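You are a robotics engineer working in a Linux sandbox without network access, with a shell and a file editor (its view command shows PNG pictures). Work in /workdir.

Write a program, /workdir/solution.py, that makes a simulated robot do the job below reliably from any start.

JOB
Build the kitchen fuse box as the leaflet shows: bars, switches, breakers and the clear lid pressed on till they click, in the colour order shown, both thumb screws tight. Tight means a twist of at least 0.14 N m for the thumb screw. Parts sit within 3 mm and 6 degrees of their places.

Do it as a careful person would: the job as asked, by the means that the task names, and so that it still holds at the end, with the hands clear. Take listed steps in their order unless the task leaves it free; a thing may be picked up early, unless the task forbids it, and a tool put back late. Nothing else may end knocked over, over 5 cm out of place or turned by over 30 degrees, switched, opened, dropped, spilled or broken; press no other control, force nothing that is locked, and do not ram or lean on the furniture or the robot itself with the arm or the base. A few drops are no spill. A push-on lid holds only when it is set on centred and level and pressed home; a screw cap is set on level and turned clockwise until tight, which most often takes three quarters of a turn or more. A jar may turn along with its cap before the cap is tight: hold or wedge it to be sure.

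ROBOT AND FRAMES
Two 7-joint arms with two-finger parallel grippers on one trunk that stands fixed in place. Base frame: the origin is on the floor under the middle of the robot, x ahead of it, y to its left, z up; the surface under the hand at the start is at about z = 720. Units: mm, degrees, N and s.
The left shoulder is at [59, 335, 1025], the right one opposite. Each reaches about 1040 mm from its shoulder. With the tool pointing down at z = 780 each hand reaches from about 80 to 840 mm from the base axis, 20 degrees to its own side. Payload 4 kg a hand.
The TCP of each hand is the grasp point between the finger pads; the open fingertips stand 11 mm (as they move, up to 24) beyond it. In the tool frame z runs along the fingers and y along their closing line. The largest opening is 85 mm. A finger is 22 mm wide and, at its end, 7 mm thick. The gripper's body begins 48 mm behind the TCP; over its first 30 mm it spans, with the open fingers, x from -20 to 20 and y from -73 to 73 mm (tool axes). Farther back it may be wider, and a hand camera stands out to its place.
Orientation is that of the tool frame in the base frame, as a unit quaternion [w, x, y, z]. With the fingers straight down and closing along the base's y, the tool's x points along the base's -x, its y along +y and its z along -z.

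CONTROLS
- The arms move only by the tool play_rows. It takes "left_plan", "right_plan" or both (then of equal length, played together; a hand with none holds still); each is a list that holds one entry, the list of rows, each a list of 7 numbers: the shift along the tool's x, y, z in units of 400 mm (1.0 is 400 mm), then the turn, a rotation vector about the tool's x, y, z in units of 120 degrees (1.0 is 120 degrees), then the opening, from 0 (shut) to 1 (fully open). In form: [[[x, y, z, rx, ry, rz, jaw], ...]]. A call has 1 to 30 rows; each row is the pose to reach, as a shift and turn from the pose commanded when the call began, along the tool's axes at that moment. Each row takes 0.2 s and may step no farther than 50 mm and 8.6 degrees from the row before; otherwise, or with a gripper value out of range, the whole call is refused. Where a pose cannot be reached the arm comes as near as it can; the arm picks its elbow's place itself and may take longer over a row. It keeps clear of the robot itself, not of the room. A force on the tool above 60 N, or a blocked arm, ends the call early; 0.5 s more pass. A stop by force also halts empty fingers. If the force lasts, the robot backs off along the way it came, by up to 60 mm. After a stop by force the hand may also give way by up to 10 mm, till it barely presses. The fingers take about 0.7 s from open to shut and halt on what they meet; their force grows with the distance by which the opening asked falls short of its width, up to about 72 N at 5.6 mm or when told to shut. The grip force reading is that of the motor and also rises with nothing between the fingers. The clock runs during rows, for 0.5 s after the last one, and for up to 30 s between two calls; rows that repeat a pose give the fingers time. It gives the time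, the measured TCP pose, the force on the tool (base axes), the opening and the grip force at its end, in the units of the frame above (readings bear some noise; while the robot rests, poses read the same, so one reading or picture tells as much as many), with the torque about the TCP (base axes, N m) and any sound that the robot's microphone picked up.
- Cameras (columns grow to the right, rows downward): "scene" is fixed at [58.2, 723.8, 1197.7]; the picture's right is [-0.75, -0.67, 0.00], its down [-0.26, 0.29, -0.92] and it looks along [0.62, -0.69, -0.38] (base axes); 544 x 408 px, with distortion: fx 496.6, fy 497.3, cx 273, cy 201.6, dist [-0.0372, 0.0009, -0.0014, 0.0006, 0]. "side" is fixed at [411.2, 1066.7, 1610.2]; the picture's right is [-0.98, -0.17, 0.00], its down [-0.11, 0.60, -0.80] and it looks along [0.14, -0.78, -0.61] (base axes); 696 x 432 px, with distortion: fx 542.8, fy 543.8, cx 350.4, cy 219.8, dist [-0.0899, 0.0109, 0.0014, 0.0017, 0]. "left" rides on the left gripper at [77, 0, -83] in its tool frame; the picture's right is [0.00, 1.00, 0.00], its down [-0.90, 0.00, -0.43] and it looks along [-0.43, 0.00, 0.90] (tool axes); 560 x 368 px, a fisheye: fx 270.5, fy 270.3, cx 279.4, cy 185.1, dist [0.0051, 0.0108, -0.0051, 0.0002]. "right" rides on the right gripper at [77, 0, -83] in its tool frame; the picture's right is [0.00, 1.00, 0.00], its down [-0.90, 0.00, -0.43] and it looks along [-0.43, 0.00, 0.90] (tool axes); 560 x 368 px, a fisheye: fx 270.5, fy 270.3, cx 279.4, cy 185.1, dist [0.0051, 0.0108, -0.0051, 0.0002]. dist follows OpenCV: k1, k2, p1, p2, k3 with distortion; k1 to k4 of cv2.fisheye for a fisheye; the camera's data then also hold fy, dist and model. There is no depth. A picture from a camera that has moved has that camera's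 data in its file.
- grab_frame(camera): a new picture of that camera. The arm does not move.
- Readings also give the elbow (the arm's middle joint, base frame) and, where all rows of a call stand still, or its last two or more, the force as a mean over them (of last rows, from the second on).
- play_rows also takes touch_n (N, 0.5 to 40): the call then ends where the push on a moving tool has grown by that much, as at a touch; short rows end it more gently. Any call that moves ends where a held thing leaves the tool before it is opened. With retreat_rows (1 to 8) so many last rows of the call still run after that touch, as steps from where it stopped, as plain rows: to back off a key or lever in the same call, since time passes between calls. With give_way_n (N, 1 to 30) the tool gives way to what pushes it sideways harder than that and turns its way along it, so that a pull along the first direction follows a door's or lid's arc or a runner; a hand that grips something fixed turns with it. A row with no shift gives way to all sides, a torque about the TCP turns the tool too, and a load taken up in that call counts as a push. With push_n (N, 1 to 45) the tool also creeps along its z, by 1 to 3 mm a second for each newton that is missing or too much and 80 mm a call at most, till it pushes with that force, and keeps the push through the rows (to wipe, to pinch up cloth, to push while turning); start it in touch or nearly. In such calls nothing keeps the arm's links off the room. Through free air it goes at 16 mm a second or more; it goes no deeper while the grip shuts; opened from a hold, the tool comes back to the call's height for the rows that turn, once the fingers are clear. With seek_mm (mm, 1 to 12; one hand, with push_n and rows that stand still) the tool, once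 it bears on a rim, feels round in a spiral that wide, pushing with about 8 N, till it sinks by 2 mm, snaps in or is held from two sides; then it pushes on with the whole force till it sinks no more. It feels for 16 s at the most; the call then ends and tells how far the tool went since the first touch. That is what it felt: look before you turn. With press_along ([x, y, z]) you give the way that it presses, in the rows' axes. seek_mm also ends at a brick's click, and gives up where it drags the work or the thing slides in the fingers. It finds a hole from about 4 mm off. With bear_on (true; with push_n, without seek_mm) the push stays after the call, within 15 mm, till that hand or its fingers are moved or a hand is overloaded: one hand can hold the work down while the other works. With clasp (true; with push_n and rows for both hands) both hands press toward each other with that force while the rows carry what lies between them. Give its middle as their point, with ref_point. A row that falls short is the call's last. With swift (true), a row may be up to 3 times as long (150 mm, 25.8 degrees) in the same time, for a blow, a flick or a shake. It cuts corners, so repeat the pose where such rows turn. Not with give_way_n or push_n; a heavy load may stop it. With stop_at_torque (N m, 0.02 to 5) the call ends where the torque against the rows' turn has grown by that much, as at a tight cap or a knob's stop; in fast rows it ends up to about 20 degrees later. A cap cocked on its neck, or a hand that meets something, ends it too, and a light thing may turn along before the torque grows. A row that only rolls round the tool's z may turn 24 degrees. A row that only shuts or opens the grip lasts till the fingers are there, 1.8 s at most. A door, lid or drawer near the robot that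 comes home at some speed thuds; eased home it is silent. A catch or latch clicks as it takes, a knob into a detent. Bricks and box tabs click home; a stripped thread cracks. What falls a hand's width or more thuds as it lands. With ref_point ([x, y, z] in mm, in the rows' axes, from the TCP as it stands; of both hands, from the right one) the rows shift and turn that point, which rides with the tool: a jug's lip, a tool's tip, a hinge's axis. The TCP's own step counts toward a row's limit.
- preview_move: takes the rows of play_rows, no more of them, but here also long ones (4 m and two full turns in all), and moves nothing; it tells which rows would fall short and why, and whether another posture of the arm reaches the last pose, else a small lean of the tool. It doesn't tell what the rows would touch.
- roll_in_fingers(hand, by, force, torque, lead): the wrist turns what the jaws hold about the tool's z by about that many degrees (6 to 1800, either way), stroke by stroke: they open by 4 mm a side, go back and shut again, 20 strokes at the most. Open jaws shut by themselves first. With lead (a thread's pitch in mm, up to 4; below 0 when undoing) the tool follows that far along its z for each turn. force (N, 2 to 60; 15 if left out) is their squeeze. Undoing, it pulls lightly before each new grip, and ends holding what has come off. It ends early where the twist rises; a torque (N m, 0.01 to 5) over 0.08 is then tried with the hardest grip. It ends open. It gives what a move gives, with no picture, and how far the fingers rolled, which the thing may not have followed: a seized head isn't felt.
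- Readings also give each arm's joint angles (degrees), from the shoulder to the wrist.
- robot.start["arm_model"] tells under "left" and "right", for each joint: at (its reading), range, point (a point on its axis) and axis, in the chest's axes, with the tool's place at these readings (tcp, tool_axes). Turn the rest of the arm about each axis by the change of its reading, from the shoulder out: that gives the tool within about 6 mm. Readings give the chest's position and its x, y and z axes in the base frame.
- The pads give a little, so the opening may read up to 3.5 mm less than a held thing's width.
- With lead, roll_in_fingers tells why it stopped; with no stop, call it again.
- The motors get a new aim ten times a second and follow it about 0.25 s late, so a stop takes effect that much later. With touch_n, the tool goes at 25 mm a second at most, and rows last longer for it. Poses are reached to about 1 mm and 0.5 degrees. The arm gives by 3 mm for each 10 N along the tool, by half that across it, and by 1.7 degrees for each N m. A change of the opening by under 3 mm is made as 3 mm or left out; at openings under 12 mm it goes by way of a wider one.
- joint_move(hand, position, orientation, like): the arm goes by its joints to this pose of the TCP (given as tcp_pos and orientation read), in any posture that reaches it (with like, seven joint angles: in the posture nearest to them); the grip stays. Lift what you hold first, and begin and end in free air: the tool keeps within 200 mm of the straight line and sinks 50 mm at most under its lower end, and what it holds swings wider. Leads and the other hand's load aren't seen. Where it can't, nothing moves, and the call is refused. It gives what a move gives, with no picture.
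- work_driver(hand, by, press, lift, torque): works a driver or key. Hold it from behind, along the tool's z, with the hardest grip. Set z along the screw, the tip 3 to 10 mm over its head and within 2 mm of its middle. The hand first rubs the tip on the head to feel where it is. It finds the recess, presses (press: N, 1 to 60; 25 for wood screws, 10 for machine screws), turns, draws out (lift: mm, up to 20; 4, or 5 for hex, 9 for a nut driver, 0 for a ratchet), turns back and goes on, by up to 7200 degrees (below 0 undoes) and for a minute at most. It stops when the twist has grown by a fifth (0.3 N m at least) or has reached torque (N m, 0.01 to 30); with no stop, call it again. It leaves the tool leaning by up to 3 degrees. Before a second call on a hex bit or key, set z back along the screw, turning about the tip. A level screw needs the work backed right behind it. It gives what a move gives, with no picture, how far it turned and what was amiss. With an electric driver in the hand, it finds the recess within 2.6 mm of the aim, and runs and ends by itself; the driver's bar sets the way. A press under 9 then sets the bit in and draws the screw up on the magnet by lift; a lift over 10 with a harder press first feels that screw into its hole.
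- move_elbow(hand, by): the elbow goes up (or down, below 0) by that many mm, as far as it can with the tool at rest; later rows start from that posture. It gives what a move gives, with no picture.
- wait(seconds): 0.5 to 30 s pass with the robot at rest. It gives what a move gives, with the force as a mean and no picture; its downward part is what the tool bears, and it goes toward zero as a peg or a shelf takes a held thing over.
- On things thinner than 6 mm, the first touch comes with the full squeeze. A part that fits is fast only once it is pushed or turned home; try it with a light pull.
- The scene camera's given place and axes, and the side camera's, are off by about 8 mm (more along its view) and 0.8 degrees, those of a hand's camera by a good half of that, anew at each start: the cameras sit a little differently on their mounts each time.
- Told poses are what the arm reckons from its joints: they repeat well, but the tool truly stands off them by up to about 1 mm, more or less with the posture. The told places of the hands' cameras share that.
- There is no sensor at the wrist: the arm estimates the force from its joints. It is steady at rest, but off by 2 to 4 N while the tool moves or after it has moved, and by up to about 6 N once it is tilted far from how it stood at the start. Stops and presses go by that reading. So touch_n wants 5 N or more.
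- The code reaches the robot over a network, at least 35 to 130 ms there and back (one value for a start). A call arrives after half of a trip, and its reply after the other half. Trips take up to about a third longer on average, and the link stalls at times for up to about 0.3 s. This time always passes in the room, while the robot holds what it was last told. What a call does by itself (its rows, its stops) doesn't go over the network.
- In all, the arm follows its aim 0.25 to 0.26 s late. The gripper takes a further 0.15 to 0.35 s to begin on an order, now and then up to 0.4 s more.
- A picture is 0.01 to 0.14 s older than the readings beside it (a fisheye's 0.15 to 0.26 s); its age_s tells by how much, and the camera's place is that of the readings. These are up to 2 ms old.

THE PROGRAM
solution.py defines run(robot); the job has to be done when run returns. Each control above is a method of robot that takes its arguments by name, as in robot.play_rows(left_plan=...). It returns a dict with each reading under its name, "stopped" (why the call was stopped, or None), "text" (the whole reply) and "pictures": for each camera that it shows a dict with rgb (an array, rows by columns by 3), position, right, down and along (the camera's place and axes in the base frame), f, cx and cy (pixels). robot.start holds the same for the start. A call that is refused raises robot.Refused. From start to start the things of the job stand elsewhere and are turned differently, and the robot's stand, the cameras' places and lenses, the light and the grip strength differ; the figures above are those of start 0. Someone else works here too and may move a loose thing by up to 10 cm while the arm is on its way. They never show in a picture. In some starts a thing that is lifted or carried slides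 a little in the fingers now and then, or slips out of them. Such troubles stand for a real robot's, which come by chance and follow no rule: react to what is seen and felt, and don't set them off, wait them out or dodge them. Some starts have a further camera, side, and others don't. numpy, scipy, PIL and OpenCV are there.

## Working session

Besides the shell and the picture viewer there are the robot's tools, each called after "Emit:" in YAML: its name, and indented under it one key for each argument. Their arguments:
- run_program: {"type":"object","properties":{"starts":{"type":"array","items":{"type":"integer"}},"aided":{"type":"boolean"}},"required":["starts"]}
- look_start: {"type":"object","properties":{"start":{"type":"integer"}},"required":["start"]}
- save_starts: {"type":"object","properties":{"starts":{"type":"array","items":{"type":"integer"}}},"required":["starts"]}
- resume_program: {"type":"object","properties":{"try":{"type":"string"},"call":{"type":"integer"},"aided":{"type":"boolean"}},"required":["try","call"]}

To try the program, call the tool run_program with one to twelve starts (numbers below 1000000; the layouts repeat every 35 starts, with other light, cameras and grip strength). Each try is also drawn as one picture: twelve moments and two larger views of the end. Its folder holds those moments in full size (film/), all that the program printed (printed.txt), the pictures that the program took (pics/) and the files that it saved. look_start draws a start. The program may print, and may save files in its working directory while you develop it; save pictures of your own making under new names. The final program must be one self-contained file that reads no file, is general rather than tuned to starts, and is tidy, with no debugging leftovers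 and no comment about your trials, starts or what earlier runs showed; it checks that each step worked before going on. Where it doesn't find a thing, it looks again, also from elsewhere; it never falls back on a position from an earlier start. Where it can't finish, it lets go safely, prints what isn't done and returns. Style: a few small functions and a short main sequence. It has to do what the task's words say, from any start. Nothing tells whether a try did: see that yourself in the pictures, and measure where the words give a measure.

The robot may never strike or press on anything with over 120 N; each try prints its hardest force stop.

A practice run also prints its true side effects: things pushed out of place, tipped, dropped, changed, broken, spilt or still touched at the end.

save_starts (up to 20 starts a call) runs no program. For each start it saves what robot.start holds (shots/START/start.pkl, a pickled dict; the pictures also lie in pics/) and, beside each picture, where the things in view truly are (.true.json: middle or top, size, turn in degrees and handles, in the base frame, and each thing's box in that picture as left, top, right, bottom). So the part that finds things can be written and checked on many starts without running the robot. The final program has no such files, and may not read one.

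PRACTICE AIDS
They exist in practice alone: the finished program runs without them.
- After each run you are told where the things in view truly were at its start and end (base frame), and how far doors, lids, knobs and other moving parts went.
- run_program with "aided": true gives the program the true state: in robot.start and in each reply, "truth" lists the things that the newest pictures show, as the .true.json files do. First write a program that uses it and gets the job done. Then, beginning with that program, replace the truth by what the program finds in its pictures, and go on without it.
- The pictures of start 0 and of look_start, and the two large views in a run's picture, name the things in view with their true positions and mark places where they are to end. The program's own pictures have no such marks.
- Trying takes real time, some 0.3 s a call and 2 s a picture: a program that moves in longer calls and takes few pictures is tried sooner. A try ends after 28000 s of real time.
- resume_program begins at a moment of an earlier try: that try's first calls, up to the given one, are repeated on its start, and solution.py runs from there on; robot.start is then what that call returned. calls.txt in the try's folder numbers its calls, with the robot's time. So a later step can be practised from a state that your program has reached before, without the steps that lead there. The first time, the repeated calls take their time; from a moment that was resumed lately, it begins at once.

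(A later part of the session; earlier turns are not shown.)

```bash
cd /workdir; cat src/a_geom.py src/b_parts.py
```

```text
"""Builds the kitchen fuse box from its kit, finding every part with the two hand cameras."""
import functools
import itertools

import cv2
import numpy as np
from scipy.linalg import block_diag
from scipy.spatial.transform import Rotation

# ---------------------------------------------------------------- poses (4 x 4, mm and degrees)

X, Y, Z = np.eye(3)


def turn(axis, degrees):
    """Pose that turns about an axis through the origin."""
    return twist(np.r_[0, 0, 0, np.asarray(axis, float) * degrees])


def shift(*xyz):
    pose = np.eye(4)
    pose[:3, 3] = np.ravel(xyz)
    return pose


def twist(steps):
    """Poses from shifts and rotation vectors, six numbers each."""
    steps = np.asarray(steps, float)
    poses = np.broadcast_to(np.eye(4), steps.shape[:-1] + (4, 4)).copy()
    poses[..., :3, :3] = Rotation.from_rotvec(steps[..., 3:], degrees=True).as_matrix()
    poses[..., :3, 3] = steps[..., :3]
    return poses


def untwist(pose):
    return np.concatenate([pose[..., :3, 3], Rotation.from_matrix(pose[..., :3, :3]).as_rotvec(degrees=True)], -1)


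def nudge(pose, steps):
    """The pose shifted along, and turned on the spot about, the base axes."""
    moves = twist(steps)
    out = moves @ pose
    out[..., :3, 3] = pose[..., :3, 3] + moves[..., :3, 3]
    return out


def apart(pose, other):
    """The step that nudges the other pose on to this one."""
    step = untwist(pose @ inv(other))
    step[..., :3] = pose[..., :3, 3] - other[..., :3, 3]
    return step


def carry(pose, points):
    return points @ np.swapaxes(pose[..., :3, :3], -1, -2) + pose[..., None, :3, 3]


def unit(vectors):
    return vectors / (norm(vectors)[..., None] + 1e-9)


def norm(vectors):
    return np.sqrt((vectors * vectors).sum(-1))


inv = np.linalg.inv


# ---------------------------------------------------------------- shapes

class Block:
    """A coloured cuboid, or the upright cylinder within it."""

    def __init__(self, colour, x, y, z, round_=False):
        spans = np.array([(-s / 2, s / 2) if np.isscalar(s) else sorted(s) for s in (x, y, z)], float)
        self.colour, self.round = colour, round_
        self.mid, self.half = spans.mean(1), (spans[:, 1] - spans[:, 0]) / 2

    def holds(self, points):
        reach = np.abs(points - self.mid) / self.half
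        return (reach.max(-1) < 1) & ((norm(reach[..., :2]) < 1) | (not self.round))

    def ring(self, count):
        angles = np.arange(count) * 2 * np.pi / count
        return np.c_[np.cos(angles), np.sin(angles), 0 * angles]

    def edges(self, step):
        """Points on the edges, each with the normals of the two faces that meet there."""
        if self.round:
            radius, ring = self.half[0], self.ring(24)
            for out, up in itertools.product(self.ring(max(8, int(6.3 * radius / step))), (Z, -Z)):
                yield self.mid + out * radius + up * self.half, up, out
            for a, b in zip(ring, np.roll(ring, 1, 0)):
                for along in spread(self.half[2], step):
                    yield self.mid + unit(a + b) * radius + along * Z, a, b
            return
        for axis, a, b in ((X, Y, Z), (Y, Z, X), (Z, X, Y)):
            for s, t, along in itertools.product((1, -1), (1, -1), spread(self.half @ axis, step)):
                yield self.mid + (s * a + t * b) * self.half + along * axis, s * a, t * b

    def faces(self, step):
        """Points on the faces, with their normals."""
        for axis, a, b in ((X, Y, Z), (Y, Z, X), (Z, X, Y))[2 * self.round:]:
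            for s, u, v in itertools.product((1, -1), spread(self.half @ a, step), spread(self.half @ b, step)):
                if not self.round or np.hypot(u, v) < self.half[0]:
                    yield self.mid + s * axis * self.half + u * a + v * b, s * axis
        if self.round:
            for out, up in itertools.product(self.ring(max(6, int(6.3 * self.half[0] / step))), spread(self.half[2], step)):
                yield self.mid + out * self.half[0] + up * Z, out


def spread(half, step):
    """Evenly spread places along a stretch; none on one that is very short."""
    count = max(1, round(2 * half / step)) if half > 0.6 else 0
    return ((np.arange(count) + 0.5) / max(count, 1) * 2 - 1) * half


def disc(colour, x, y, radius, z):
    return Block(colour, (x - radius, x + radius), (y - radius, y + radius), z, True)


class Shape:
    """A union of blocks, with points along the edges and over the faces that show."""

    def __init__(self, blocks, step=4.0):
        self.blocks, self.step = blocks, step
        self.mids, self.halves = np.array([b.mid for b in blocks]), np.array([b.half for b in blocks])
        self.cores = self.halves * [(0.8, 0.8, 1) if b.round else (1, 1, 1) for b in blocks]
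        self.low, self.high = (self.mids - self.halves).min(0), (self.mids + self.halves).max(0)
        if not step:
            return
        edges, faces = [], []
        for index, block in enumerate(blocks):
            at, a, b = np.array(list(block.edges(step))).transpose(1, 0, 2)
            over_a, over_b, beyond = (self.colour_at(at + 0.05 * d, block) for d in (a - b, b - a, a + b))
            thin = (block.half[2] < 0.6) & (a[:, 2] + b[:, 2] < 0)
            shows = (over_a != block.colour) & (over_b != block.colour) & ((over_a == '') | (over_b == '')) & ~thin
            edges.append(np.c_[at, a, b, np.full(len(at), index)][shows])
            at, out = np.array(list(block.faces(step * 1.3))).transpose(1, 0, 2)
            faces.append(np.c_[at, out, np.full(len(at), index)][self.colour_at(at + 0.05 * out, block) == ''])
        edges, faces = np.vstack(edges), np.vstack(faces)
        self.edge, self.edge_a, self.edge_b, self.edge_block = edges[:, :3], edges[:, 3:6], edges[:, 6:9], edges[:, 9].astype(int)
        self.edge_along = unit(np.cross(self.edge_a, self.edge_b))
        self.face, self.face_out, self.face_block = faces[:, :3], faces[:, 3:6], faces[:, 6].astype(int)

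    def colour_at(self, points, skip):
        colours = np.full(len(points), '', object)
        for block in self.blocks:
            if block is not skip:
                colours[block.holds(points)] = block.colour
        return colours

    def hides(self, pose, eye, points):
        """Which of the points the shape hides from the eye."""
        origin = (eye - pose[:3, 3]) @ pose[:3, :3]
        slopes = 1 / ((points - eye) @ pose[:3, :3] + 1e-9)
        hidden = crosses(slopes, (self.low + self.high)[None] / 2 - origin, (self.high - self.low)[None] / 2)
        if hidden.any():
            thick = self.cores.min(1) > 0.3
            hidden[hidden] = crosses(slopes[hidden], self.mids[thick] - origin, self.cores[thick] - 0.15)
        return hidden


def crosses(slopes, mids, halves):
    """Which sight lines from the origin pass through any of the cuboids."""
    enter, leave = 0.0, 0.998
    for slope, mid, half in zip(slopes.T[..., None], mids.T, halves.T):
        enter, leave = np.maximum(enter, mid * slope - half * np.abs(slope)), np.minimum(leave, mid * slope + half * np.abs(slope))
    return (enter < leave).any(-1)


# ---------------------------------------------------------------- the kit
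# Every shape has its origin under its middle and lies as it does in the finished box:
# x towards the back wall, y along the rail, z up.

BOTH = (1, -1)
PITCH, SLOT_PITCH, POST = 18.6, 55, np.array([64, 105])
MAT_THICKNESS = 12


def frame(colour, x, y, inner, wall, z):
    """Four walls round an opening."""
    long, wide = inner[0] / 2, inner[1] / 2
    return ([Block(colour, (x + s * long, x + s * (long + wall)), (y - wide - wall, y + wide + wall), z) for s in BOTH]
            + [Block(colour, (x - long, x + long), (y + s * wide, y + s * (wide + wall)), z) for s in BOTH])


def base_shape():
    cuts = np.sort(np.r_[-125, 125, [k * SLOT_PITCH + s * 13.3 for k in (-1, 0, 1) for s in BOTH]])
    blocks = [Block('white', 170, 250, (0, 3)), Block('white', (-85, -82), 250, (3, 40)), Block('white', (82, 85), 250, (3, 14)),
              *(Block('white', (82, 85), span, (14, 40)) for span in cuts.reshape(4, 2)), Block('steel', 35, 11 * PITCH, (3, 10.5)),
              *frame('blue', 56, 42, (15, 57), 2.8, (3, 9.8)), *frame('green', 56, -42, (15, 57), 2.8, (3, 9.8))]
    for s in BOTH:
        end = 1.5 * PITCH + s * 80.6
        blocks += [Block('white', 164, (s * 122, s * 125), (3, 40)), Block('grey', 39.6, (s * 102.3, s * 108.2), (3, 29.8)),
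                   disc('white', *s * POST, 6.6, (3, 41)), disc('brass', *s * POST, 6.6, (41, 55.8)),
                   Block('orange', (-62.3, -43.7), (end, end + s * 2.7), (3, 12))]
        for t in BOTH:
            blocks += [Block('white', (t * 75, t * 81), (s * 115, s * 121), (3, 52)),
                       Block('orange', (t * 6.6 - 53, t * 9.3 - 53), (end - s * 5.6, end), (3, 12))]
    return Shape(blocks, 5)


def module_shape(colour, ways):
    """A switch or breaker; the grey one is the blank."""
    body, width = 'grey' if colour == 'grey' else 'white', 18 * ways - 0.2
    blocks = [Block(body, 82, width, (4.6, 49)), Block(body, 45, width, (49, 67)),
              *(Block(body, (s * 18, s * 41), width, (0, 4.6)) for s in BOTH)]
    if colour != 'grey':
        blocks += [Block(colour, (-15.8, -8.4), width - 5.4, (67, 76.5)), Block(colour, (2, 21.2), width - 2.6, (67, 67.1)),
                   *(disc('steel', s * 32, 18 * k - 9 * (ways - 1), 3.4, (49, 49.1)) for s in BOTH for k in range(ways))]
    return Shape(blocks)


def bar_shape(colour):
    return Shape([Block(colour, 14, 56, (0, 20)), Block('brass', 10, 51.6, (20, 27))], 3)


def cover_shape():
    return Shape([*(Block('white', (s * 23.5, s * 85), 250, (16, 18.8)) for s in BOTH),
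                  *(Block('white', 47, (s * 102.8, s * 125), (16, 18.8)) for s in BOTH), *frame('white', 0, 0, (164, 244), 3, (0, 16)),
                  Block('grey', (40.5, 52.5), 109, (18.8, 33)), Block('yellow', (-70, -56), (-20, 80), (18.8, 18.9)),
                  *(disc('dark', *s * POST, 2.5, (18.8, 18.9)) for s in BOTH)], 7)


@functools.cache
def hand_shape(opening):
    """The gripper's pads, links and body in the tool frame."""
    gap, tip = opening / 2, fingertip(opening)
    swing = np.radians(46 * (1 - opening / 85))
    inner = (13.2, -77.5), (gap + 6.7, tip - 44.5)
    outer = (30.6 + 31.5 * np.cos(swing), -86 + 31.5 * np.sin(swing)), (gap + 24.7, tip - 51)
    blocks = [Block('dark', 22, (s * gap, s * (gap + 7)), (tip - 37.5, tip)) for s in BOTH]
    for s in BOTH:
        blocks += [Block('dark', 22, (s * (gap + 7), s * (gap + 12)), (tip - 38, tip - 16)),
                   Block('dark', 28, (s * (gap + 2), s * (gap + 31)), (tip - 56, tip - 38))]
        for link, width in ((inner, 39), (outer, 28)):
            blocks += [Block('dark', width, (s * (y - 7), s * (y + 7)), (z - 7, z + 7)) for y, z in np.linspace(*link, 6)]
    return Shape(blocks + [Block('dark', 62, 86, (-95, -66))], 0)


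def fingertip(opening):
    """How far the fingertips stand beyond the TCP."""
    return np.sqrt(57.5 ** 2 - (opening / 2 - 5.7) ** 2) - 33


BASE = base_shape()
COVER = cover_shape()
LID = Shape([Block('clear', 53, 212, (0, 28))], 6)
SCREW = Shape([disc('dark', 0, 0, 9.9, (17, 30)), disc('steel', 0, 0, 2.5, (0, 17))], 2.5)
GROMMET = Shape([*(Block('dark', (s * 2, s * 5), 31.8, (0, 28.8)) for s in BOTH), Block('dark', 4, 25.6, (3, 28.8))], 3)
BUSBAR = Shape([Block('orange', 12, 160, (0, 21.6)),
                *(Block('orange', (6, 26), (y - 2.5, y + 2.5), (0, 1.4)) for y in (np.arange(8) - 3.5) * PITCH)], 5)
```

```bash
cd /workdir; cat src/c_view.py src/d_kin.py; cat dev.py exp_common.py e1.py
```

```text
# ---------------------------------------------------------------- pictures and model fits

FREE, LEVEL = (10, 10, 10, 10, 10, 10), (10, 10, 10, 0.05, 0.05, 10)
WOBBLE = np.repeat([0.4, 0.1], 3)


class Mount:
    """A hand camera's told place in the tool frame, and the correction to its true place."""

    def __init__(self, told):
        self.told, self.error = told, np.eye(4)


class View:
    """One picture of a hand camera."""

    def __init__(self, picture, mount, opening):
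        self.rgb, self.mount, self.opening = picture['rgb'].astype(np.float32), mount, opening
        self.focal, self.centre = np.array([picture['f'], picture['fy']]), np.array([picture['cx'], picture['cy']])
        self.dist, self.told = np.array(picture['dist']), camera_pose(picture)
        self.tool = self.told @ inv(mount.told)

    @property
    def pose(self):
        return self.told @ self.mount.error

    @property
    def hand(self):
        return hand_shape(round(self.opening)), self.tool

    def project(self, points):
        pose = self.pose
        local = (points - pose[:3, 3]) @ pose[:3, :3]
        off_axis = np.hypot(local[..., 0], local[..., 1]) + 1e-6
        angle = np.arctan2(off_axis, local[..., 2])
        scale = angle * np.polyval([*self.dist[::-1], 1], angle * angle) / off_axis
        return local[..., :2] * scale[..., None] * self.focal + self.centre

    def inside(self, pixels, margin=3):
        size = np.array(self.rgb.shape[1::-1])
        return (pixels > margin).all(-1) & (pixels < size - margin).all(-1) & (norm(pixels - self.centre) < 285 - margin)


def camera_pose(picture):
    pose = shift(picture['position'])
    pose[:3, :3] = Rotation.from_matrix(np.array([picture[k] for k in ('right', 'down', 'along')]).T).as_matrix()
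    return pose


def sample(image, pixels):
    """Values of an image between its pixels."""
    flat = np.zeros((pixels.size // 2000 + 1, 1000, 2), np.float32)
    flat.ravel()[:pixels.size] = pixels.ravel()
    values = cv2.remap(image, flat, None, cv2.INTER_LINEAR, borderMode=cv2.BORDER_REPLICATE)
    return values.reshape((-1,) + image.shape[2:])[:pixels.size // 2].reshape(pixels.shape[:-1] + image.shape[2:])


def unhidden(view, points, keep, things):
    """Those of the kept points that are in the picture and behind none of the things."""
    keep = np.flatnonzero(keep & view.inside(view.project(points)))
    for shape, pose in [*things, view.hand]:
        keep = keep[~shape.hides(pose, view.pose[:3, 3], points[keep])]
    return keep


def seen_edges(view, shape, pose, others):
    """Indices of the shape's edge points that the view shows."""
    points = carry(pose, shape.edge)
    sight = unit((view.pose[:3, 3] - points) @ pose[:3, :3])
    a, b = (sight * shape.edge_a).sum(1), (sight * shape.edge_b).sum(1)
    smooth = (shape.edge_a * shape.edge_b).sum(1) > 0.5
    return unhidden(view, points, np.where(smooth, a * b < 0, np.maximum(a, b) > 0), [(shape, pose), *others])


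def trace(view, points, along, reach):
    """For points on model edges: pixels across to the picture's edge, its strength, and pixels per mm of shift."""
    pixels = view.project(points)
    slopes = np.stack([view.project(points + 0.1 * axis) - pixels for axis in (X, Y, Z)], -1) * 10
    tangent = unit((slopes @ along[..., None])[..., 0])
    normal = tangent[:, ::-1] * (1, -1)
    offsets = np.arange(-np.ceil(1.6 * reach) - 1.5, np.ceil(1.6 * reach) + 1.6, 0.5)
    line = pixels[:, None] + offsets[:, None] * normal[:, None]
    profile = sum(sample(view.rgb, line + k * tangent[:, None]) for k in (-1.5, 0, 1.5)) / 3
    contrast = norm(profile[:, 2:] - profile[:, :-2]) / np.sqrt(profile[:, 1:-1].mean(-1) / 120 + 0.1)
    offsets, before, here, after = offsets[2:-2], contrast[:, :-2], contrast[:, 1:-1], contrast[:, 2:]
    merit = np.sqrt(here) * ((here >= before) & (here >= after)) * np.exp(-0.5 * (offsets / reach) ** 2)
    if reach < 1.5:
        across, lengthwise = (d @ pixels.T - (d * pixels).sum(1)[:, None] for d in (normal, tangent))
        rival = (np.abs(lengthwise) < 4) & (np.abs(tangent @ tangent.T) > 0.9) & (np.abs(across) > 0.7)
        for side in BOTH:
            merit *= side * offsets <= np.where(rival & (side * across > 0), side * across / 2, 99).min(1)[:, None]
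    best = np.arange(len(points)), merit.argmax(1)
    fine = (before - after)[best] / (2 * (before + after - 2 * here)[best] - 1e-6)
    strength = here[best] * (merit[best] > 0)
    return offsets[best[1]] + 0.5 * fine.clip(-1, 1), strength ** 2 / (strength ** 2 + 100), (normal[:, None] @ slopes)[:, 0]


def leverage(slopes, points, pivot):
    """Pixels that each point moves for a small twist in the pivot's frame."""
    return np.c_[slopes @ pivot[:3, :3], np.radians(np.cross(points - pivot[:3, 3], slopes)) @ pivot[:3, :3]]


def twisted(pose, pivot, step):
    return pivot @ twist(step) @ inv(pivot) @ pose


def fit(shape, guess, views, others=(), slack=FREE, pivot=None, reaches=(3, 2, 1.2, 0.8), wobble=WOBBLE, remount=0.0):
    """Lays the shape's edges on those in the pictures; returns its pose and the share of its edges that were met.

    slack is the guess's uncertainty in the pivot's frame and wobble that of each camera place.
    With remount, the error that all pictures of one camera share is put into its mount.
    """
    pivot, count = guess if pivot is None else pivot, len(views)
    same = np.array([[a.mount is b.mount for a in views] for b in views], float)
    doubt = np.kron(same, np.diag(remount * np.repeat([25, 0.25], 3))) + np.kron(np.eye(count), np.diag(wobble ** 2))
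    prior = block_diag(np.diag(1 / np.square(slack)), inv(doubt))
    steps, seen = np.zeros((count + 1, 6)), [None] * count
    for stage, reach in enumerate(reaches):
        pose, rows, gaps, strengths = twisted(guess, pivot, steps[0]), [], [], []
        for k, view in enumerate(views):
            place = twisted(pose, view.pose, -steps[k + 1])
            if stage % 2 == 0:
                seen[k] = seen_edges(view, shape, place, others)
            if len(seen[k]) > 3:
                points = carry(place, shape.edge[seen[k]])
                gap, strength, slopes = trace(view, points, shape.edge_along[seen[k]] @ place[:3, :3].T, reach)
                row = np.zeros((len(points), count + 1, 6))
                row[:, 0], row[:, k + 1] = leverage(slopes, points, pivot), -leverage(slopes, points, view.pose)
                rows.append(row.reshape(len(points), -1)), gaps.append(gap), strengths.append(strength)
        if not rows:
            return guess, 0.0
        rows, gaps, strengths = np.vstack(rows), np.concatenate(gaps), np.concatenate(strengths)
        step = np.zeros(steps.size)
        for _ in range(4):
            weighted = rows.T * strengths / (1 + (2 * (gaps - rows @ step) / reach) ** 2) / reach
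            step = np.linalg.solve(weighted @ rows + prior, weighted @ gaps - prior @ steps.ravel())
        steps += step.reshape(-1, 6)
    for mount in {view.mount for view in views} if remount else ():
        mount.error = mount.error @ twist(steps[1:][[view.mount is mount for view in views]].mean(0))
    return twisted(guess, pivot, steps[0]), float(np.mean(strengths * np.exp(-((gaps - rows @ step) / 0.8) ** 2)))


# ---------------------------------------------------------------- arm kinematics

UPPER_ARM, FOREARM, HAND = 420.8, 314.6, 309.5
SWIVELS = np.radians([0, 20, -20, 40, -40, 60, -60])


class Kinematics:
    """Shoulder, elbow and wrist as ball, hinge and ball: close enough to choose a posture."""

    def __init__(self, start, side):
        model = start['arm_model'][side]
        chest = shift(start['chest position'])
        chest[:3, :3] = np.array(start['chest axes']).T
        points = carry(chest, np.array(model['point']))
        self.shoulder = np.r_[points[0, :2], points[1, 2]]
        self.signs = np.array([-1, 1, 1, 1, 1, 1, 1] if side == 'left' else [1, 1, -1, 1, -1, 1, -1])
        self.limits = np.array(model['range']).T
        self.heading = chest[:3, :3]
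        self.flange = np.eye(3)
        self.flange = self.tool(np.array(model['at']))[:3, :3].T @ self.heading @ np.array(model['tool_axes']).T

    def tool(self, joints):
        angles = joints * self.signs
        upper = self.heading @ Rotation.from_euler('ZYZ', angles[..., :3], degrees=True).as_matrix()
        fore = upper @ Rotation.from_euler('Y', angles[..., 3:4], degrees=True).as_matrix()
        hand = fore @ Rotation.from_euler('ZYZ', angles[..., 4:], degrees=True).as_matrix()
        pose = twist(np.zeros(joints.shape[:-1] + (6,)))
        pose[..., :3, :3] = hand @ self.flange
        pose[..., :3, 3] = self.shoulder + UPPER_ARM * upper[..., 2] + FOREARM * fore[..., 2] + HAND * hand[..., 2]
        return pose

    def span(self, tools):
        """Distance from the shoulder to the wrist."""
        return norm(tools[..., :3, 3] - HAND * tools[..., :3, 2] - self.shoulder)

    def postures(self, tool):
        """Joint angles for a tool pose, with the elbow in several places, and how awkward each set is."""
        line = tool[:3, 3] - HAND * tool[:3, 2] - self.shoulder
        span, out = min(norm(line), UPPER_ARM + FOREARM - 1), unit(line)
        level = unit(np.cross(Z, out))
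        hinge = np.cos(SWIVELS)[:, None] * level + np.sin(SWIVELS)[:, None] * np.cross(out, level)
        along = (span ** 2 + UPPER_ARM ** 2 - FOREARM ** 2) / (2 * span)
        elbow = along * out + np.sqrt(max(UPPER_ARM ** 2 - along ** 2, 0)) * np.cross(out, hinge)
        upper, fore = (np.stack([np.cross(hinge, link), hinge, link], -1) for link in (unit(elbow), unit(span * out - elbow)))
        bend = np.degrees(np.arccos((upper[..., 2] * fore[..., 2]).sum(1)))
        arm = np.c_[Rotation.from_matrix(self.heading.T @ upper).as_euler('ZYZ', degrees=True), bend]
        wrist = Rotation.from_matrix(fore.transpose(0, 2, 1) @ tool[:3, :3] @ self.flange.T).as_euler('ZYZ', degrees=True)
        joints = (np.r_[np.c_[arm, wrist], np.c_[arm, wrist * (1, -1, 1) + (180, 0, 180)]] * self.signs + 180) % 360 - 180
        spare = np.minimum(joints - self.limits[0], self.limits[1] - joints)[:, [0, 1, 2, 4, 5, 6]].min(1)
        awkward = np.tile(SWIVELS ** 2, 2) * 1.5 + (1 - spare / 35).clip(0) ** 2 * 6 + (1 - np.abs(joints[:, 5]) / 35).clip(0) ** 2 * 6
        return joints, awkward + 100 * (spare < 5)
import glob,json,pickle,sys,time
import numpy as np, cv2
def source(): return ''.join(open(f).read() for f in sorted(glob.glob('/workdir/src/*.py')))
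exec(compile(source(),'all_src','exec'),globals())
open('/workdir/v/all_src.py','w').write(source())
def files(run): return [f for f in sorted(glob.glob(f'{run}/pics/*.png'),key=lambda f:int(f.split('/')[-1].split('_')[0])) if '/000_' not in f]
CAMT=twist([76.8,-.4,-82.3,-19.98,-19.94,88.38])
def loadv(f,mount=None,opening=85.2):
    p=json.load(open(f.replace('.png','.json'))); p['rgb']=cv2.imread(f)[...,::-1].copy()
    v=View(p,mount or Mount(CAMT),opening); v.name=f; return v
def rundir(s): return glob.glob(f'/workdir/runs/00[6-9]_start{s}')[0]
def truth(s):
    th={}
    for f in glob.glob(f'/workdir/shots/{s}/pics/*.true.json'):
        for t in json.load(open(f))['things']: th[(t['name'],tuple(t['centre']))]=t
    return list(th.values())
def y0of(s): return [t for t in truth(s) if t['name']=='busbar'][0]['centre'][1]-20
def survey(s,cal=True):
    M={k:Mount(CAMT) for k in('left','right')}
    if cal:
        for k,e in pickle.load(open('/workdir/v/mounts.pkl','rb'))[s].items(): M[k].error=e
    return [loadv(f,M['left' if 'left' in f else 'right']) for f in files(rundir(s))],M
def overlay(v,items,others=(),crop=None,scale=3,size=None,dots=True,pad=8):
    pts=[]
    for k,(s,T) in enumerate(items):
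        keep=seen_edges(v,s,T,[i for j,i in enumerate(items) if j!=k]+list(others))
        P=carry(T,s.edge[keep]); A=s.edge_along[keep]@T[:3,:3].T
        pts.append(np.stack([v.project(P-.5*A),v.project(P+.5*A)],1))
    pts=np.vstack(pts)
    if crop is None:
        q=pts.reshape(-1,2) if len(pts) else np.array([[0,0],[560,368]])
        crop=(*np.maximum(q.min(0)-pad,0).astype(int),*np.minimum(q.max(0)+pad,[560,368]).astype(int))
    x0,y0,x1,y1=crop
    if size: scale=min(size[0]/(x1-x0),size[1]/(y1-y0))
    M=np.array([[scale,0,(0.5-x0)*scale-.5],[0,scale,(0.5-y0)*scale-.5]])
    im=cv2.warpAffine(v.rgb.clip(0,255).astype(np.uint8),M,size or (int((x1-x0)*scale),int((y1-y0)*scale)),flags=cv2.INTER_CUBIC)
    if dots:
        for a,b in pts@M[:,:2].T+M[:,2]: cv2.line(im,tuple((a*16).astype(int)),tuple((b*16).astype(int)),(255,0,255),1,cv2.LINE_AA,4)
    return im
def sheet(ims,cols,name='v/a.png'):
    h=max(i.shape[0] for i in ims); w=max(i.shape[1] for i in ims)
    ims=[np.pad(i,((0,h-i.shape[0]),(0,w-i.shape[1]),(0,0))) for i in ims]
    while len(ims)%cols: ims.append(ims[0]*0)
    cv2.imwrite(name,np.vstack([np.hstack(ims[i:i+cols]) for i in range(0,len(ims),cols)])[...,::-1])
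def label(im,t):
    cv2.putText(im,str(t),(3,14),0,0.5,(255,255,0),1,cv2.LINE_AA); return im
np.set_printoptions(precision=2,suppress=True,linewidth=160)

import pickle, time
class Logged:
    def __init__(s, robot):
        s.robot=robot; s.start=robot.start; s.Refused=robot.Refused; s.log=[]; s.n=0
    def __getattr__(s, name):
        f=getattr(s.robot,name)
        def call(**kw):
            s.n+=1; r=f(**kw)
            s.log.append((s.n,name,kw,{k:v for k,v in r.items() if k!='pictures'},{c:{k:v for k,v in p.items() if k!='rgb'} for c,p in r.get('pictures',{}).items()}))
            return r
        return call
    def save(s): pickle.dump(s.log,open('log.pkl','wb'))
def extra(r): return ' | '.join(l for l in r['text'].split('\n') if not l.startswith(('t:','left_','right_','chest','left joints allow','right joints allow')) and l.strip())
UP=turn(X,180)
def ori(yaw=0,tilt=0,tdir=0): return turn(Z,tdir)@turn(Y,-tilt)@turn(Z,yaw-tdir)@UP
def at(p,R): return shift(p)@R
def lookat(p,d,R): return at(np.array(p)-R[:3,:3]@(np.array([-.4315,0,.9021])*d+[77,0,-83]),R)
class A:
    def __init__(s,robot,side): s.robot=robot; s.side=side; s.read(robot.start); s.jaw=min(1,s.width/85)
    def read(s,r):
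        s.r=r; q=r[s.side+'_orientation']; s.pose=shift(r[s.side+'_tcp_pos']); s.pose[:3,:3]=Rotation.from_quat([*q[1:],q[0]]).as_matrix()
        s.width=r[s.side+'_grip_width']; s.force=np.array(r[s.side+'_force']); return r
    def go(s,*goals,jaw=None,step=45,still=0,say=None,**kw):
        if jaw is not None: s.jaw=jaw
        rows=[]; last=s.pose
        for g in goals:
            d=apart(g,last); n=max(1,int(np.ceil(max(norm(d[:3])/step,norm(d[3:])/8))))
            rows+=[nudge(last,d*i/n) for i in range(1,n+1)]; last=g
        rows+=[last]*still
        for i in range(0,len(rows),30):
            plan=[[*map(float,untwist(inv(s.pose)@T)/[400,400,400,120,120,120]),float(s.jaw)] for T in rows[i:i+30]]
            r=s.read(s.robot.play_rows(**{s.side+'_plan':[plan]},**kw))
            if r['stopped']: break
        if say or r['stopped'] or extra(r): print(say or '', 't',r['t'],s.pose[:3,3].round(1),'err',apart(s.pose,last).round(1),'F',s.force,'M',r[s.side+'_ft_torque'],'w',s.width,r[s.side+'_grasp_force'],r['stopped'],extra(r))
        return r
    def up(s,d,**kw): return s.go(shift(d if np.ndim(d) else (0,0,d))@s.pose,**kw)
    def snap(s): return s.robot.grab_frame(camera=s.side)
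def flip(robot,L,R):
    pl={}
    for a in(L,R):
        j=a.r[a.side+'_joint angles'][6]; s=-np.sign(j)*(1 if a.side=='left' else -1)
        pl[a.side+'_plan']=[[[0,0,0,0,0,float(s*22.5*min(i,8)/120),1] for i in range(1,10)]]
    r=robot.play_rows(**pl); L.read(r); R.read(r)
def run(robot):
    robot=Logged(robot)
    try: experiment(robot)
    finally: robot.save()
def thing(r,name): return [t for t in r['truth'] if t['name']==name]
def transit(a,T,say=True):
    K=Kinematics(a.robot.start,a.side); J,c=K.postures(T); now=np.array(a.r[a.side+'_joint angles'])
    q=J[(c+np.abs(J-now).max(1)/120).argmin()]; x,y,z,w=Rotation.from_matrix(T[:3,:3]).as_quat(); t=a.robot.wait(seconds=.5)['t']
    r=a.read(a.robot.joint_move(hand=a.side,position=list(map(float,T[:3,3])),orientation=[w,x,y,z],like=list(map(float,q))))
    if say: print('transit %.1fs'%(r['t']-t),'dq',np.abs(q-now).max().round(),'qerr',(q-r[a.side+'_joint angles']).round(),apart(a.pose,T).round(1),extra(r))
def experiment(robot):
    L,R=A(robot,'left'),A(robot,'right'); y0=10
    o=ori(90)
    transit(R,at((755,-175,870),o))
    R.go(at((755,-175,860),o),jaw=.75,still=2); R.snap()
    R.go(at((755,-175,805),o),step=15,still=1,say='down'); R.snap()
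    R.go(R.pose,jaw=0,say='shut'); R.go(still=2); R.snap()
    R.up(70,step=15,still=2,say='up'); R.snap()
    y=y0-83.7
    transit(R,at((710,y,875),o)); R.snap()
    R.go(at((710,y,830),o),step=15,still=2,say='hover'); R.snap()
    R.go(at((710,y,795),o),step=3,touch_n=6,say='touch'); R.go(still=2,say='rest'); R.snap()
    for i in range(10):
        R.up(-1.5,still=2,say='push')
        if R.force[2]>38: break
    R.snap()
    R.up(14,step=3,still=2,say='pull')
    R.go(R.pose,jaw=.75,say='open'); R.up(70,still=2,say='clear'); r=R.snap(); print(thing(r,'main switch'))
    transit(R,at((653,-300,880),o))
    R.go(at((653,-303,805),o),step=15,still=1,say='down')
    R.go(R.pose,jaw=0,say='shut'); R.go(still=2); R.snap()
    R.up(80,step=15,still=2,say='up'); R.snap()
    y=y0-46.5-3+2
    transit(R,at((711.5,y+6,885),o)); R.snap()
    R.go(at((711.5,y+6,830),o),step=15,still=2,say='hover'); R.snap()
    R.go(at((711.5,y,830),o),step=15,still=2,say='hover'); R.snap()
    R.go(at((711.5,y,795),o),step=3,touch_n=6,say='touch'); R.go(still=2,say='rest'); R.snap()
    R.go(still=10,push_n=20,say='push20')
    R.go(still=10,push_n=40,say='push40')
    R.go(R.pose,jaw=.75,say='open'); R.up(70,still=2,say='clear'); r=R.snap(); print(thing(r,'earth leakage switch'))
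    transit(R,at((480,-330,1000),ori()))
    # grommet standing in its holder at (540,-18): across its width, leaning from the robot
    o=ori(0,30,0); g=np.array([540,-18,753.]); d=o[:3,2]
    transit(L,at(g-d*12+(0,0,90),o)); L.go(at(g-d*12+(0,0,40),o),jaw=.55,still=2); L.snap()
    L.go(at(g-d*17,o),step=15,still=1,say='down'); L.snap()
    L.go(L.pose,jaw=0,say='shut'); L.go(still=2); L.snap(); L.up(100,step=20,still=2,say='up'); L.snap()
    g=np.array([793.75,y0+55,732+14-3+21.])
    transit(L,at(g-d*17+(-20,0,80),o)); L.go(at(g-d*17+(0,0,35),o),step=15,still=2,say='hover'); L.snap()
    L.go(at(g-d*17+(0,0,-3),o),step=2,touch_n=6,say='touch'); L.go(still=2,say='rest'); L.snap()
    for i in range(6):
        L.up(-1.5,still=2,say='push')
        if L.force[2]>25: break
    L.go(L.pose,jaw=.55,say='open'); L.up(50,still=2,say='clear'); r=L.snap(); print(thing(r,'cable grommet'))
```

View /workdir/start0/pics/000_side.png

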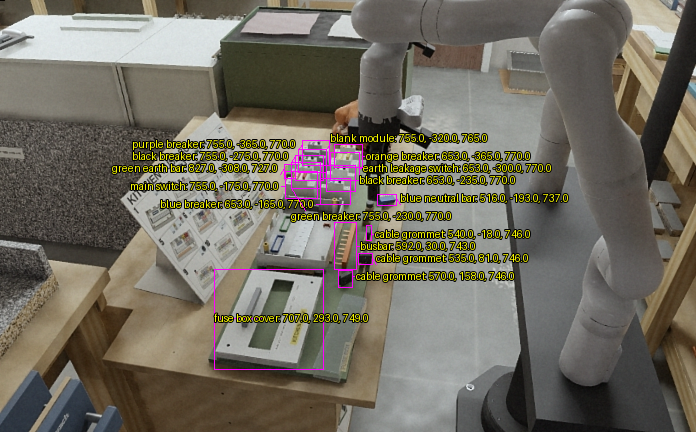

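```bash
cd /workdir; cat ortho.py summ.py mont.py; python3 ortho.py 1 2 3 4; cat shots/3/pics/000_right.true.json | head -c 2500
```

```text
from geo import *
from ba import files,fmask
import glob,sys
def rundir(s): return [d for d in glob.glob(f'runs/00[6-9]_start{s}')][0]
def truth(s):
    th={}
    for f in glob.glob(f'shots/{s}/pics/*.true.json'):
        for t in json.load(open(f))['things']: th[(t['name'],tuple(t['centre']))]=t
    return list(th.values())
def y0of(s): return [t for t in truth(s) if t['name']=='busbar'][0]['centre'][1]-20
def ortho(s,res=1.1):
    y0=y0of(s); cs=[load(f) for f in files(rundir(s))]
    u,v=np.meshgrid(np.arange(0,1000,res),np.arange(0,460,res)); P=np.stack([900-v,y0+510-u,0*u+738],-1)
    best=np.full(u.shape,1e9); out=np.zeros(u.shape+(3,),np.uint8)
    for c in cs:
        m=c.project(P).astype(np.float32); ok=cv2.remap(fmask(c),m[...,0],m[...,1],cv2.INTER_NEAREST)>0
        d=np.linalg.norm(P-c.pos,axis=-1)+(~ok)*1e4; im=cv2.remap(c.rgb,m[...,0],m[...,1],cv2.INTER_CUBIC)
        out[d<best]=im[d<best]; best=np.minimum(best,d)
    cv2.putText(out,str(s),(5,25),0,0.9,(0,255,255),2); return out
if __name__=='__main__':
    ims=[ortho(int(s)) for s in sys.argv[1:]]
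    if len(ims)%2: ims.append(ims[0]*0)
    save('v/a.png',np.vstack([np.hstack(ims[i:i+2]) for i in range(0,len(ims),2)]))
import json,glob,pickle,sys
for s in list(range(37))+[70]:
    th={}
    fs=glob.glob(f'shots/{s}/pics/*.true.json')
    if not fs: continue
    for f in fs:
        for t in json.load(open(f))['things']:
            th[(t['name'],tuple(t['centre']))]=t
    d=pickle.load(open(f'shots/{s}/start.pkl','rb'))
    print('== start',s,list(d['pictures'].keys()),d['left_tcp_pos'],d['right_tcp_pos'],d['chest position'])
    line=[]
    for k,t in sorted(th.items()):
        if t['name'] in('cable grommet','busbar','fuse box cover','blue neutral bar','green earth bar') or not (t['name'].endswith('breaker') or t['name'].endswith('switch') or t['name'].endswith('module')):
            print('   ',t['name'],t['centre'],'yaw',t['yaw'],'tilt',t['tilt'],t['foot_top_z'],{k:v for k,v in t.items() if k not in('name','centre','yaw','tilt','foot_top_z','box','size')})
        else: line.append((t['centre'][0],t['centre'][1],t['name'].split()[0],t['yaw']))
    print('   ',sorted(line))
import sys,glob,cv2,numpy as np
run=sys.argv[1]; sc=float(sys.argv[2]); cols=int(sys.argv[3]); idx=[int(a) for a in sys.argv[4:]]
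fs=[f for f in sorted(glob.glob(f'{run}/pics/*.png'),key=lambda f:int(f.split('/')[-1].split('_')[0])) if '/000_' not in f]
ims=[]
for i in idx:
    im=cv2.imread(fs[i-1]); im=cv2.resize(im,(int(560*sc),int(368*sc)),interpolation=cv2.INTER_CUBIC)
    cv2.putText(im,f'{i} '+fs[i-1].split('/')[-1],(5,20),0,0.6,(0,255,255),2); ims.append(im)
while len(ims)%cols: ims.append(ims[0]*0)
cv2.imwrite('v/a.png',np.vstack([np.hstack(ims[i:i+cols]) for i in range(0,len(ims),cols)]))
{"time_s": 0.0, "things": [{"name": "cable grommet", "centre": [493.0, 65.0, 725.0], "size": [32.0, 10.0, 29.0], "yaw": 45.0, "tilt": 90, "foot_top_z": [720.0, 730.0], "box": [451, 116, 474, 144]}, {"name": "cable grommet", "centre": [540.0, -4.0, 746.0], "size": [32.0, 10.0, 29.0], "yaw": -90.0, "tilt": 0, "foot_top_z": [732.0, 761.0], "box": [418, 154, 444, 167]}, {"name": "cable grommet", "centre": [540.0, -68.0, 746.0], "size": [32.0, 10.0, 29.0], "yaw": -90.0, "tilt": 0, "foot_top_z": [732.0, 761.0], "box": [382, 153, 409, 166]}, {"name": "busbar", "centre": [592.0, -20.0, 743.0], "size": [160.0, 32.0, 22.0], "yaw": -90.0, "tilt": 0, "foot_top_z": [732.0, 754.0], "box": [367, 176, 459, 196]}, {"name": "fuse box cover", "centre": [707.0, 243.0, 749.0], "size": [250.0, 170.0, 34.0], "yaw": -90.0, "tilt": 0, "foot_top_z": [732.0, 766.0], "box": [445, 196, 548, 275]}, {"name": "blue neutral bar", "centre": [541.0, -257.0, 739.0], "size": [56.0, 14.0, 28.0], "yaw": 27.0, "tilt": 90, "foot_top_z": [732.0, 746.0], "box": [246, 134, 282, 177]}, {"name": "green earth bar", "centre": [539.0, -345.0, 739.0], "size": [56.0, 14.0, 28.0], "yaw": -2.0, "tilt": 90, "foot_top_z": [732.0, 746.0], "box": [191, 137, 216, 178]}, {"name": "main switch", "centre": [755.0, -225.0, 770.0], "size": [36.0, 82.0, 77.0], "yaw":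 -90.0, "tilt": 0, "foot_top_z": [732.0, 809.0], "box": [276, 250, 300, 304]}, {"name": "earth leakage switch", "centre": [642.0, -361.0, 750.0], "size": [36.0, 82.0, 77.0], "yaw": -74.0, "tilt": 90, "foot_top_z": [732.0, 768.0], "box": [176, 194, 228, 250]}, {"name": "purple breaker", "centre": [755.0, -415.0, 770.0], "size": [18.0, 82.0, 77.0], "yaw": -90.0, "tilt": 0, "foot_top_z": [732.0, 809.0], "box": [166, 248, 196, 300]}, {"name": "blue breaker", "centre": [653.0, -215.0, 770.0], "size": [18.0, 82.0, 77.0], "yaw": -90.0, "tilt": 0, "foot_top_z": [732.0, 809.0], "box": [287, 199, 302, 260]}, {"name": "black breaker", "centre": [755.0, -325.0, 770.0], "size": [18.0, 82.0, 77.0], "yaw": -90.0, "tilt": 0, "foot_top_z": [732.0, 809.0], "box": [219, 251, 240, 303]}, {"name": "black breaker", "centre": [653.0, -285.0, 770.0], "size": [18.0, 82.0, 77.0], "yaw": -90.0, "tilt": 0, "foot_top_z": [732.0, 809.0], "box": [237, 200, 257, 261]}, {"name": "orange breaker", "centre": [653.0, -415.0, 770.0], "size": [18.0, 82.0, 77.0], "yaw": -90.0, "tilt": 0, "foot_top_z": [732.0, 809.0], "box": [153, 199, 184, 252]}, {"name": "green breaker", "centre": [755.0, -280.
```

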